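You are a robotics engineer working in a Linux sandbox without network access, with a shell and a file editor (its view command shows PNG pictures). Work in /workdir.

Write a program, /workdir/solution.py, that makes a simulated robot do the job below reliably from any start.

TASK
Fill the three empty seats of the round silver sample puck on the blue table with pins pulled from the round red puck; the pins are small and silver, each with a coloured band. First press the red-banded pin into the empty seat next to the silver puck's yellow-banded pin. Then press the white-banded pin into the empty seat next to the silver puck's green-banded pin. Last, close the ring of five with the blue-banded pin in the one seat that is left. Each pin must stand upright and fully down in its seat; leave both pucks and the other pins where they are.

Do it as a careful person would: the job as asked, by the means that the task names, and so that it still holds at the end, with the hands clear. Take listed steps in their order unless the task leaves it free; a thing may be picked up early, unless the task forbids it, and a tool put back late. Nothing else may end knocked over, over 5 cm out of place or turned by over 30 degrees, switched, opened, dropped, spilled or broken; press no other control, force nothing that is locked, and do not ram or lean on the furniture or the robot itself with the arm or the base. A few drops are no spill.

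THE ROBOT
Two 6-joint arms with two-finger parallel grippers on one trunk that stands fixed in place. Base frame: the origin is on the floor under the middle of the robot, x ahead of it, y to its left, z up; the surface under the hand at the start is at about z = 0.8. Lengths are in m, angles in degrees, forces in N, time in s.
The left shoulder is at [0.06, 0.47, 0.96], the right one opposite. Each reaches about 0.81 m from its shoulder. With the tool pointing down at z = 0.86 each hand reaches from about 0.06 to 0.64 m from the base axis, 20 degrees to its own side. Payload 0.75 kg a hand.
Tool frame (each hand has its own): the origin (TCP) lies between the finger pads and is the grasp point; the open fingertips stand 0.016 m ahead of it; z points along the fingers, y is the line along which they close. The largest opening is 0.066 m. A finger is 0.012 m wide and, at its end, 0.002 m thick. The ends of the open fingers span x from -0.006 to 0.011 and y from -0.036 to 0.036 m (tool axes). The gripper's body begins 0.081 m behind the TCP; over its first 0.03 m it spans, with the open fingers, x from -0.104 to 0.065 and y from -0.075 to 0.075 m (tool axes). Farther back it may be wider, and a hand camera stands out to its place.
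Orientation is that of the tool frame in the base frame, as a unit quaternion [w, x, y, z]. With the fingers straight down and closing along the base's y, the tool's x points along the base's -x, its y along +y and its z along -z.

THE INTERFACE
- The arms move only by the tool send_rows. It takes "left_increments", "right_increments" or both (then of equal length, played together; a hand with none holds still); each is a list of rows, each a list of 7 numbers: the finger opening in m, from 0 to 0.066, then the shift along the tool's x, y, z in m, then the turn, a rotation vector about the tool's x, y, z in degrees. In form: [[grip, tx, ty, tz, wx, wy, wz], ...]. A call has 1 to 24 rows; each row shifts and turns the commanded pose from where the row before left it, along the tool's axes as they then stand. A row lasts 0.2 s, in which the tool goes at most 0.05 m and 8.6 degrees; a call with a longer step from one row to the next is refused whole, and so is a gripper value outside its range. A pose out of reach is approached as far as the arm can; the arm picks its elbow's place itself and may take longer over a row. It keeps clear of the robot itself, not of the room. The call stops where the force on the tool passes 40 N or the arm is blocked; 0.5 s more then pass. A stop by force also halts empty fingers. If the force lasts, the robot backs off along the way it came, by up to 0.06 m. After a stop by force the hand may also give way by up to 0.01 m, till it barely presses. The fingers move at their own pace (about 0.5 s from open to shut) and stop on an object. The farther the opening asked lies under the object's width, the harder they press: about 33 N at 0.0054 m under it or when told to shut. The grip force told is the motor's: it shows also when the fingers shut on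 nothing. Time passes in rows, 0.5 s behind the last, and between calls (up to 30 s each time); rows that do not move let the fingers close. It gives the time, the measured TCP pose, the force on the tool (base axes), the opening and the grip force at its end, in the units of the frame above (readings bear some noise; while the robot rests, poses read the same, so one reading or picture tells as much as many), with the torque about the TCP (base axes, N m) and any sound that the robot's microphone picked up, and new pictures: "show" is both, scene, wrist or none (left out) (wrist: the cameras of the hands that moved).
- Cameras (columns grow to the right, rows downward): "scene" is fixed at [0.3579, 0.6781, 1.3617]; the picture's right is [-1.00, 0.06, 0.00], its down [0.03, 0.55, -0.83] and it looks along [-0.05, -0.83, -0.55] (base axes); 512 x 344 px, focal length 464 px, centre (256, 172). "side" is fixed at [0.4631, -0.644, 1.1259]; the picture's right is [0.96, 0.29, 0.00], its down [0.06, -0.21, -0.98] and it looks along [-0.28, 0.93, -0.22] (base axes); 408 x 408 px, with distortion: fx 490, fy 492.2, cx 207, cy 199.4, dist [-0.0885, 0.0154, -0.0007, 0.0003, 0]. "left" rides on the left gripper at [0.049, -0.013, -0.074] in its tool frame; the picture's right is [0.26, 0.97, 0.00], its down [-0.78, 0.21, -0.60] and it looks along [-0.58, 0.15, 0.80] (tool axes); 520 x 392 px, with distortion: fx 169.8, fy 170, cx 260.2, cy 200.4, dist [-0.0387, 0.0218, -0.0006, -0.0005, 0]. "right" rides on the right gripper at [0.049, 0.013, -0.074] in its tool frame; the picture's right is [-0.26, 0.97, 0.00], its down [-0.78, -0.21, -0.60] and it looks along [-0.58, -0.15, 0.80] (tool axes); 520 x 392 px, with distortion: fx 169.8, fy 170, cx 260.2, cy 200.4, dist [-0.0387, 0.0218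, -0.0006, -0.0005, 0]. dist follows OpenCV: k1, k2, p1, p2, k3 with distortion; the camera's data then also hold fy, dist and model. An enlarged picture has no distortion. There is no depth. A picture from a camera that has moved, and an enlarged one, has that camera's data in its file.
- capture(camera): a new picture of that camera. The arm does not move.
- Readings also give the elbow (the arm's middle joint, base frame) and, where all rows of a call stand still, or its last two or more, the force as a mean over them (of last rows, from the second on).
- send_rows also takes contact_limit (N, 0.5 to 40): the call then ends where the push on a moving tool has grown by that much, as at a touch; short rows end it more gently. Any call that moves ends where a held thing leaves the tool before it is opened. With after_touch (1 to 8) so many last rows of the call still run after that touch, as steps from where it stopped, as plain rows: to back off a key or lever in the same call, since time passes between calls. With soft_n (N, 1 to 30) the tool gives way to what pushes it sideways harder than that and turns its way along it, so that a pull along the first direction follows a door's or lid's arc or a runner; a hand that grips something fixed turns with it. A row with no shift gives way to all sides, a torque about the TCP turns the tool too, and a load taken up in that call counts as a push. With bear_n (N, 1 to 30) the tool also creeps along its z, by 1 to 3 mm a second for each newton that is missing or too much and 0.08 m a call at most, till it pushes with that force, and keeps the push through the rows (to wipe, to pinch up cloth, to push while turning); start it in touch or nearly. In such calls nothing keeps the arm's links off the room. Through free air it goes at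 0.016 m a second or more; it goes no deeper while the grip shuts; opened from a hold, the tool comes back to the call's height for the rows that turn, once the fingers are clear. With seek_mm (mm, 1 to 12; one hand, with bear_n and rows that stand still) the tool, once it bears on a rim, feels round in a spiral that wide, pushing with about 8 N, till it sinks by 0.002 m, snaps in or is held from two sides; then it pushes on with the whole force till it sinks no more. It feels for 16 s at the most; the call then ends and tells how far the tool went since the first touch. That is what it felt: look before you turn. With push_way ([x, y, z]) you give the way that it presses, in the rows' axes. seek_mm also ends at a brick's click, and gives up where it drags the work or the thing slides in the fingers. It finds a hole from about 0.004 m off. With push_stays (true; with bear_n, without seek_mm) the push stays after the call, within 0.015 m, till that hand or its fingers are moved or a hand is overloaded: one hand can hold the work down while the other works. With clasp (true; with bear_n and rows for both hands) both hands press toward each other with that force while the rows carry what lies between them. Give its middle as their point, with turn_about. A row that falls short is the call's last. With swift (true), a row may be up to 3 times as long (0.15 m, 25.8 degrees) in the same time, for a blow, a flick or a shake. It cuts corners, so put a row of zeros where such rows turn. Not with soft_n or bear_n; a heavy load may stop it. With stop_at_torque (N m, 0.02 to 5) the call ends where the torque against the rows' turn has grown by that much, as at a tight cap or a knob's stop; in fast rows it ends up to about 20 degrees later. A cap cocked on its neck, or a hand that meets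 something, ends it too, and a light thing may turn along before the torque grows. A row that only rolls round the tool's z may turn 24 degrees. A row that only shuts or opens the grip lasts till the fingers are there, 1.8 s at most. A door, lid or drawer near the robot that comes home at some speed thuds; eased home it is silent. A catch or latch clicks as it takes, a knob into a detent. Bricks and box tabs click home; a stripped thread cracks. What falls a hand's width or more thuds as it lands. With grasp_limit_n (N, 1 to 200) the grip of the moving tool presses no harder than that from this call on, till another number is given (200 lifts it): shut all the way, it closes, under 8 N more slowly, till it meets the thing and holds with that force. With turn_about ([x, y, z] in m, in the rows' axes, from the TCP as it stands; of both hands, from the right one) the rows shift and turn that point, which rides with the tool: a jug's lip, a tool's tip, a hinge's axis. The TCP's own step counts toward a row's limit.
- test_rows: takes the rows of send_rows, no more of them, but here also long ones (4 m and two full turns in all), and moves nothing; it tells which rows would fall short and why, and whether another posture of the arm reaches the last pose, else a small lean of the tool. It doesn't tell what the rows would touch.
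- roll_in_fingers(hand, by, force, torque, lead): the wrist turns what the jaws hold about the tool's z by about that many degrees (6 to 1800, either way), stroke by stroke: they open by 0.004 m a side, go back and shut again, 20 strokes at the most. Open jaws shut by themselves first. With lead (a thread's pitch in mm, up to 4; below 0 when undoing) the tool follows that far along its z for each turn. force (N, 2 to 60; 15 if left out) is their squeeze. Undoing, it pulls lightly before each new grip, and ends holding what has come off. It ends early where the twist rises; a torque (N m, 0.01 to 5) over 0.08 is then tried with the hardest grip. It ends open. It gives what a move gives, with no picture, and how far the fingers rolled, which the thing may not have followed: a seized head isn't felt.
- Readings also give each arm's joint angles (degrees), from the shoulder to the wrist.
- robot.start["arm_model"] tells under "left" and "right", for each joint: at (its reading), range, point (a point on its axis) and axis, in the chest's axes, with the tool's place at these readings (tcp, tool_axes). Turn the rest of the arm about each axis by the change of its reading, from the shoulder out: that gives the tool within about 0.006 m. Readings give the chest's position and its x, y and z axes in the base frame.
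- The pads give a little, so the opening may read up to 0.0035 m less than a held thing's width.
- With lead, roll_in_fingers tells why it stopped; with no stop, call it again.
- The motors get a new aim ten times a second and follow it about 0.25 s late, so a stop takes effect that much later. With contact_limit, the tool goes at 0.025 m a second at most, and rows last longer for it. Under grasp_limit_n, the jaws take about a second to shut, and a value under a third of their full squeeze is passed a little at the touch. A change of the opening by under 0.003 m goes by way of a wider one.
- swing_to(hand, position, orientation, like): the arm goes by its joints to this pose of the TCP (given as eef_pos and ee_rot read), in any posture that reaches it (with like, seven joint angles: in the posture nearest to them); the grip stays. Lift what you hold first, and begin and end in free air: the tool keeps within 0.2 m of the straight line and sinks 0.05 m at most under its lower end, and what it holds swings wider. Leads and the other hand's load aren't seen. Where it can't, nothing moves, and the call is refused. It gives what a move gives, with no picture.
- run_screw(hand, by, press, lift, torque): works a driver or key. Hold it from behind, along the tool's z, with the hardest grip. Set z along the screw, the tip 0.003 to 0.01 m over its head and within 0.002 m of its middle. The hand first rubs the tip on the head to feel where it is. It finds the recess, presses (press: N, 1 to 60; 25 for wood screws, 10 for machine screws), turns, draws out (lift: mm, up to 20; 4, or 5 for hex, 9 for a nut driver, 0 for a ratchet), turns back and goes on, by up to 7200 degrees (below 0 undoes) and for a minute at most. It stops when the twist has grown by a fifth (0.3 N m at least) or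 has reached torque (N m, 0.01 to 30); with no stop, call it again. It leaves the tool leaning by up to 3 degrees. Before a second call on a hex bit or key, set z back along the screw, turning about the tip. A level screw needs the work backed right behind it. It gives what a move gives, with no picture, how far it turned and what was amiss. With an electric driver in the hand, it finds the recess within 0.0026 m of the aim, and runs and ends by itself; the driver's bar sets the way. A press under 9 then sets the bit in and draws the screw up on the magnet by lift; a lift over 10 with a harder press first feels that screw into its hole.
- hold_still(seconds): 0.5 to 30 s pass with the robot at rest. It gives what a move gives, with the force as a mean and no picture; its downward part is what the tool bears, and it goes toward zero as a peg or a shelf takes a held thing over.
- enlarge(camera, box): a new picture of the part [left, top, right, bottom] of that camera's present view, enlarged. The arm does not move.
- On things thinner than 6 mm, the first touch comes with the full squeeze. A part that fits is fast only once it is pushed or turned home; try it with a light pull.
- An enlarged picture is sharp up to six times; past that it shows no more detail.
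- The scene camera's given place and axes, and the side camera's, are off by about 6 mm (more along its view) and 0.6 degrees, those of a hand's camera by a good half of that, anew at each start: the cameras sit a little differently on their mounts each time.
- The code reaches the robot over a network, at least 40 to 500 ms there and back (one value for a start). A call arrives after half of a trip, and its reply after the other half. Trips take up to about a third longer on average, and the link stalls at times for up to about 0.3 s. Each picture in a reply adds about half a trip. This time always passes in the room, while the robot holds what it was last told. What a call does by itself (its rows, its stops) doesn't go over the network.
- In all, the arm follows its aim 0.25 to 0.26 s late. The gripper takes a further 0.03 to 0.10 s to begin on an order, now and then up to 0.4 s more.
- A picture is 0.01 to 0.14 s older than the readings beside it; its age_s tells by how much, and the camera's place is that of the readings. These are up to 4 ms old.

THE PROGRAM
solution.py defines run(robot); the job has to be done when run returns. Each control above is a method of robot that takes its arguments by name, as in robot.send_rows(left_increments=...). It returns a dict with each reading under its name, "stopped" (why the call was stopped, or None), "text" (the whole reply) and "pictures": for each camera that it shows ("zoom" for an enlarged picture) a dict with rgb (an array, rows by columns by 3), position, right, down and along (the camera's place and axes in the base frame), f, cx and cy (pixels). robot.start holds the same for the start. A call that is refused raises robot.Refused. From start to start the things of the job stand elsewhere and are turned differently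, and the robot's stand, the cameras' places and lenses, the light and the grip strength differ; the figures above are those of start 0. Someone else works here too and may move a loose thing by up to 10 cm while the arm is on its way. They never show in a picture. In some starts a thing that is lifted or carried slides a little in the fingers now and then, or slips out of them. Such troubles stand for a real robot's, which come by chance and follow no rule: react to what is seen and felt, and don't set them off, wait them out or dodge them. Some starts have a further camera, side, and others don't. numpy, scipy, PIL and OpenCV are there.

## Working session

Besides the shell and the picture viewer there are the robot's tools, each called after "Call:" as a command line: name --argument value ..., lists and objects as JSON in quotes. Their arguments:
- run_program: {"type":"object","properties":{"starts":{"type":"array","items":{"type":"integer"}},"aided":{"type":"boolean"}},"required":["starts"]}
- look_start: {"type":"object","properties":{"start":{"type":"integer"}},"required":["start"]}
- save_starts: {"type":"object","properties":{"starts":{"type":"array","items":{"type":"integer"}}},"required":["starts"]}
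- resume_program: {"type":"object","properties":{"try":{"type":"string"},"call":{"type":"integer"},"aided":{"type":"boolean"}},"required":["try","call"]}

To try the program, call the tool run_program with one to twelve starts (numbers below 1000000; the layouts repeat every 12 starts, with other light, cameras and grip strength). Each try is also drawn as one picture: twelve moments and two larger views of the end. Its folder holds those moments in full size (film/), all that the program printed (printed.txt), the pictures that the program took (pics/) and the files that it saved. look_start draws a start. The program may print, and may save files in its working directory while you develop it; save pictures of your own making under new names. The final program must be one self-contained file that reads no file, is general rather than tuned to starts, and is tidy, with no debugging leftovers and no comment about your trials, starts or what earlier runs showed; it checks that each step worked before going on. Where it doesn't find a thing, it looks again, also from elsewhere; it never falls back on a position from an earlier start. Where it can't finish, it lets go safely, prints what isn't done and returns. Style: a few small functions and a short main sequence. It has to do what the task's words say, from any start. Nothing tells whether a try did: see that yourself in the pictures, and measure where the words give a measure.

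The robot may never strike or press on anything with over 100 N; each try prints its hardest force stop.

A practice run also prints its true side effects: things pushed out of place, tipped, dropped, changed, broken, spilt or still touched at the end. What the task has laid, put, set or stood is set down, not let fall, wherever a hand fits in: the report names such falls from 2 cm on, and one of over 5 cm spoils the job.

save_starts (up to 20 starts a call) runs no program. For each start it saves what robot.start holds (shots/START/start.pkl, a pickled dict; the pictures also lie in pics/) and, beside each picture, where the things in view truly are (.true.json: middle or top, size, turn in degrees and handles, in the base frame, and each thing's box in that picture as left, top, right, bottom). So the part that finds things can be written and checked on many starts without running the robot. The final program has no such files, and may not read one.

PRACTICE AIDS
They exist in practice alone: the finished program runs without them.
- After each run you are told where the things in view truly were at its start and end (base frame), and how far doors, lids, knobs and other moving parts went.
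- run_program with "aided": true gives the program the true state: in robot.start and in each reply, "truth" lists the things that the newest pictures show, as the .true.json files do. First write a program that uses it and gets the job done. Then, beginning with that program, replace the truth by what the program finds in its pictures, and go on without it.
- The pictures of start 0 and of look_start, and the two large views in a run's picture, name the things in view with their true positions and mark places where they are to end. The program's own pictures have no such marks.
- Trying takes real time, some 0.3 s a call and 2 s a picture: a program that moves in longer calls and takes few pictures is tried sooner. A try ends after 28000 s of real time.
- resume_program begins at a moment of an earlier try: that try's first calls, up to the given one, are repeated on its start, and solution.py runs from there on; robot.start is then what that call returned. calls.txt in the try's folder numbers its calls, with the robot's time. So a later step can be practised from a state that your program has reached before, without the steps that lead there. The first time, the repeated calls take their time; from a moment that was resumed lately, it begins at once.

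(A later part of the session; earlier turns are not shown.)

View /tmp/last039.png

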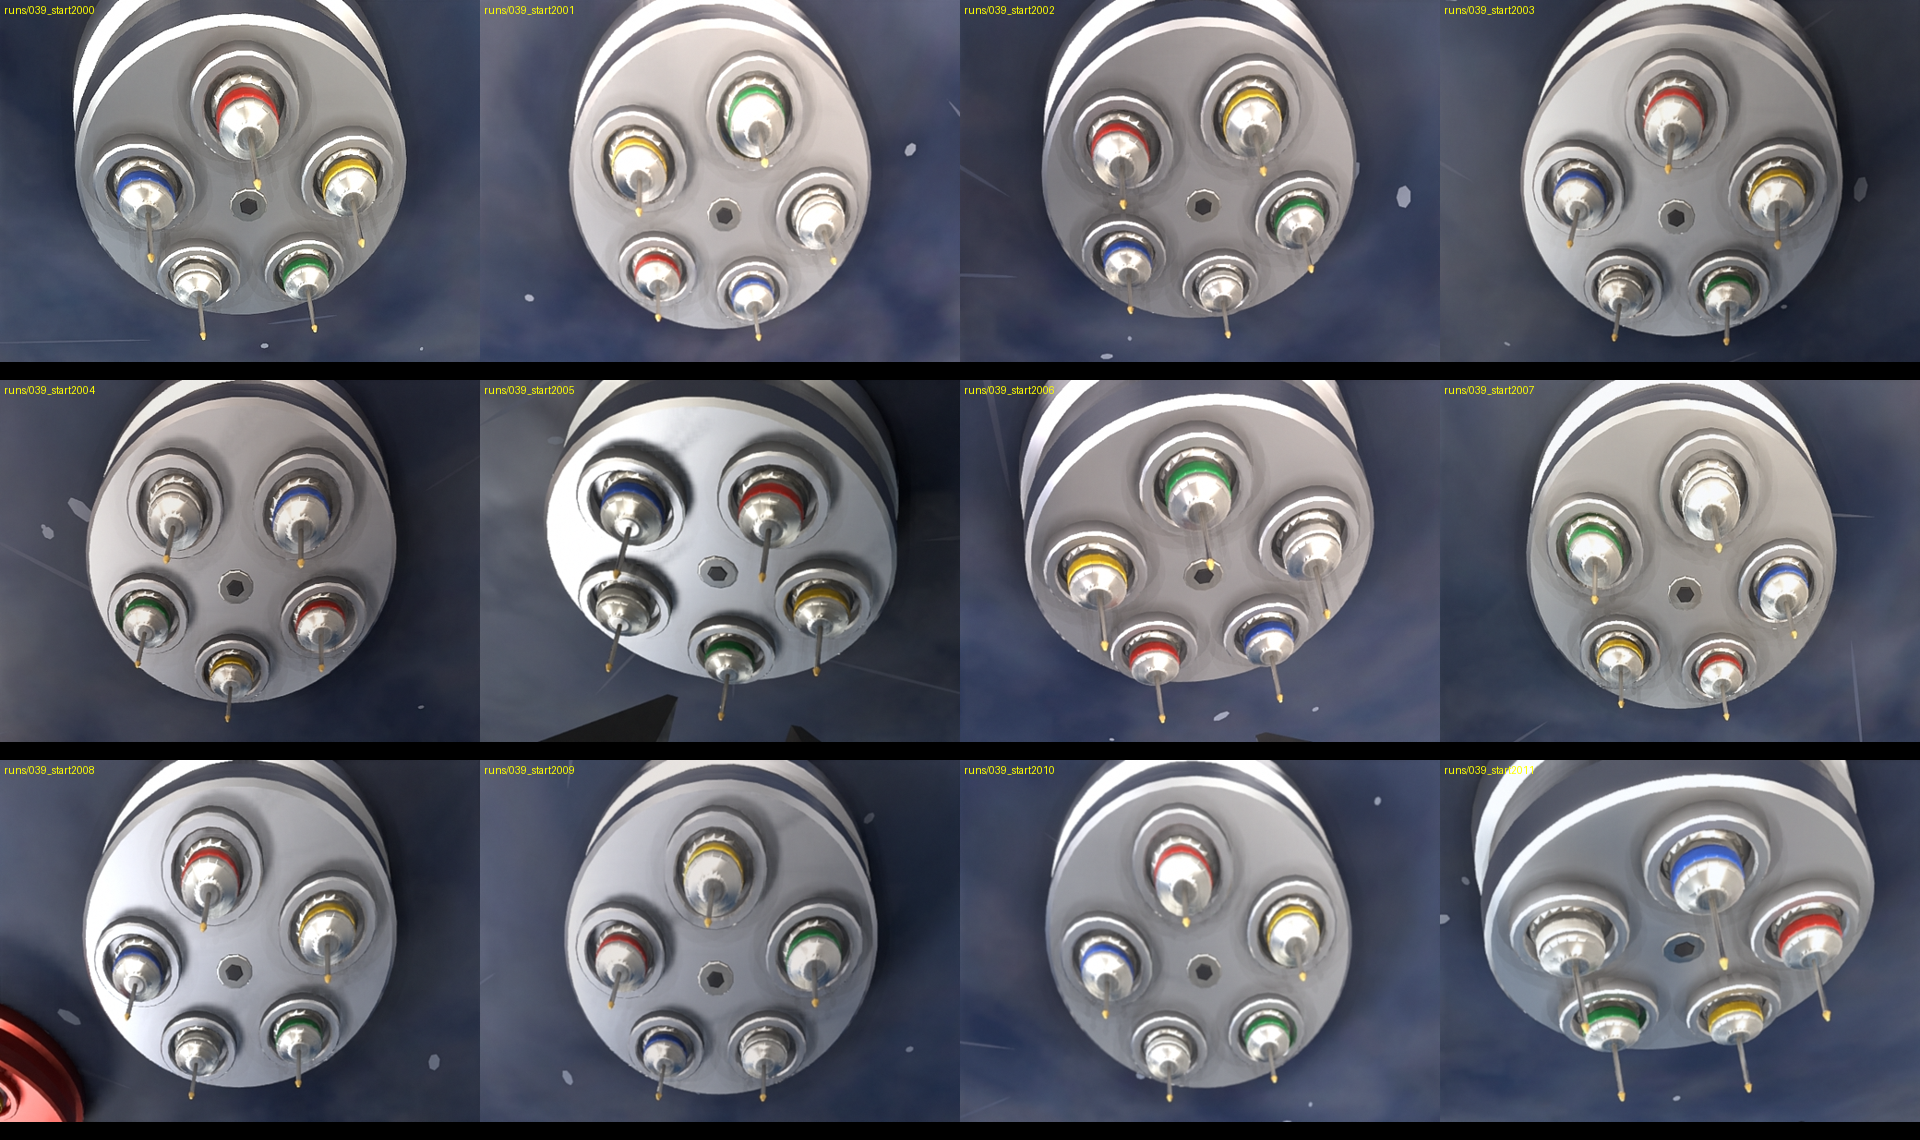

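View /workdir/runs/039_start2011/film.png

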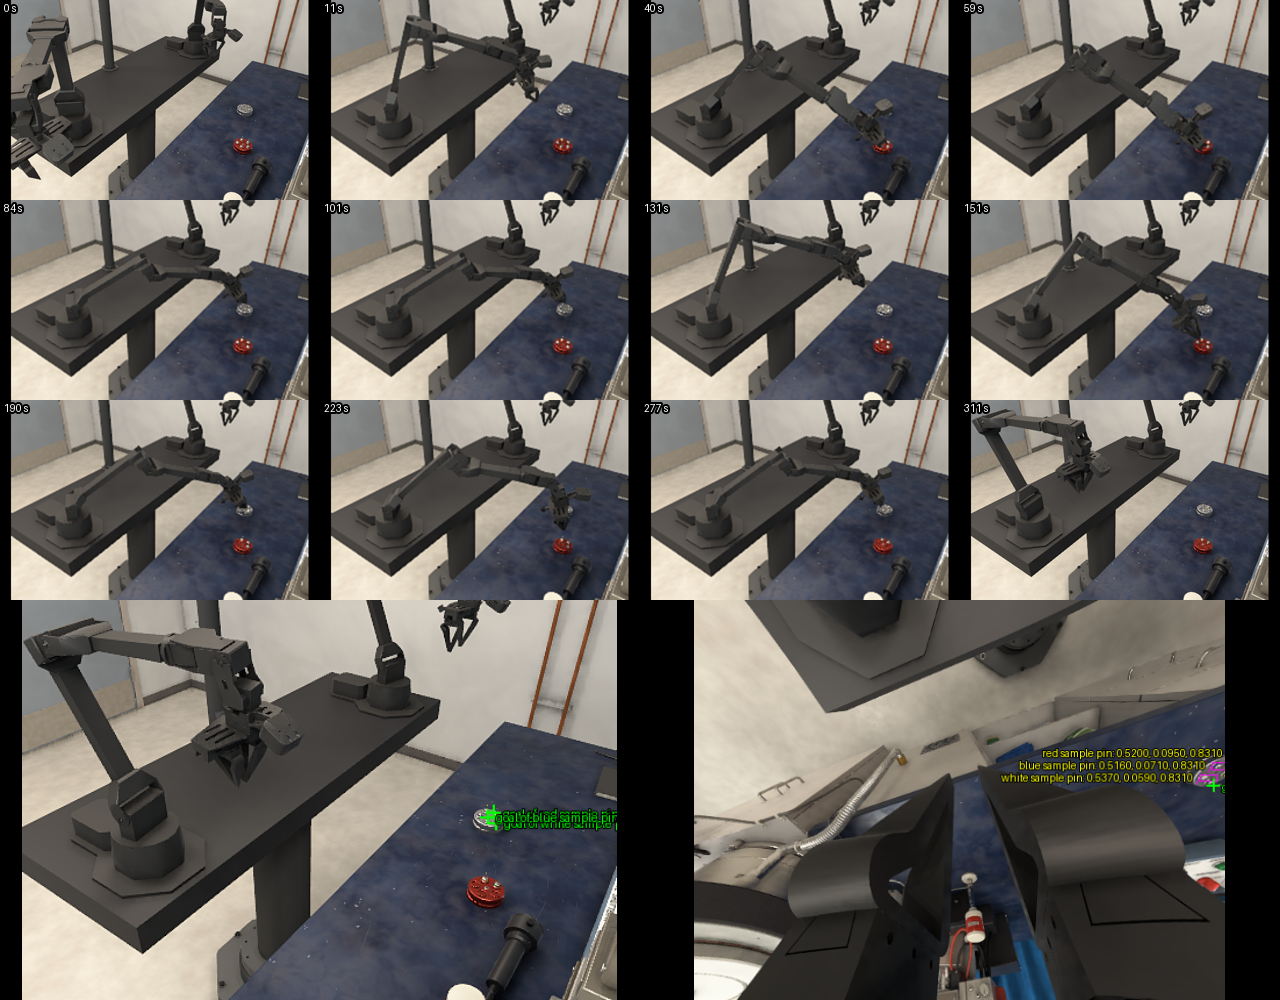

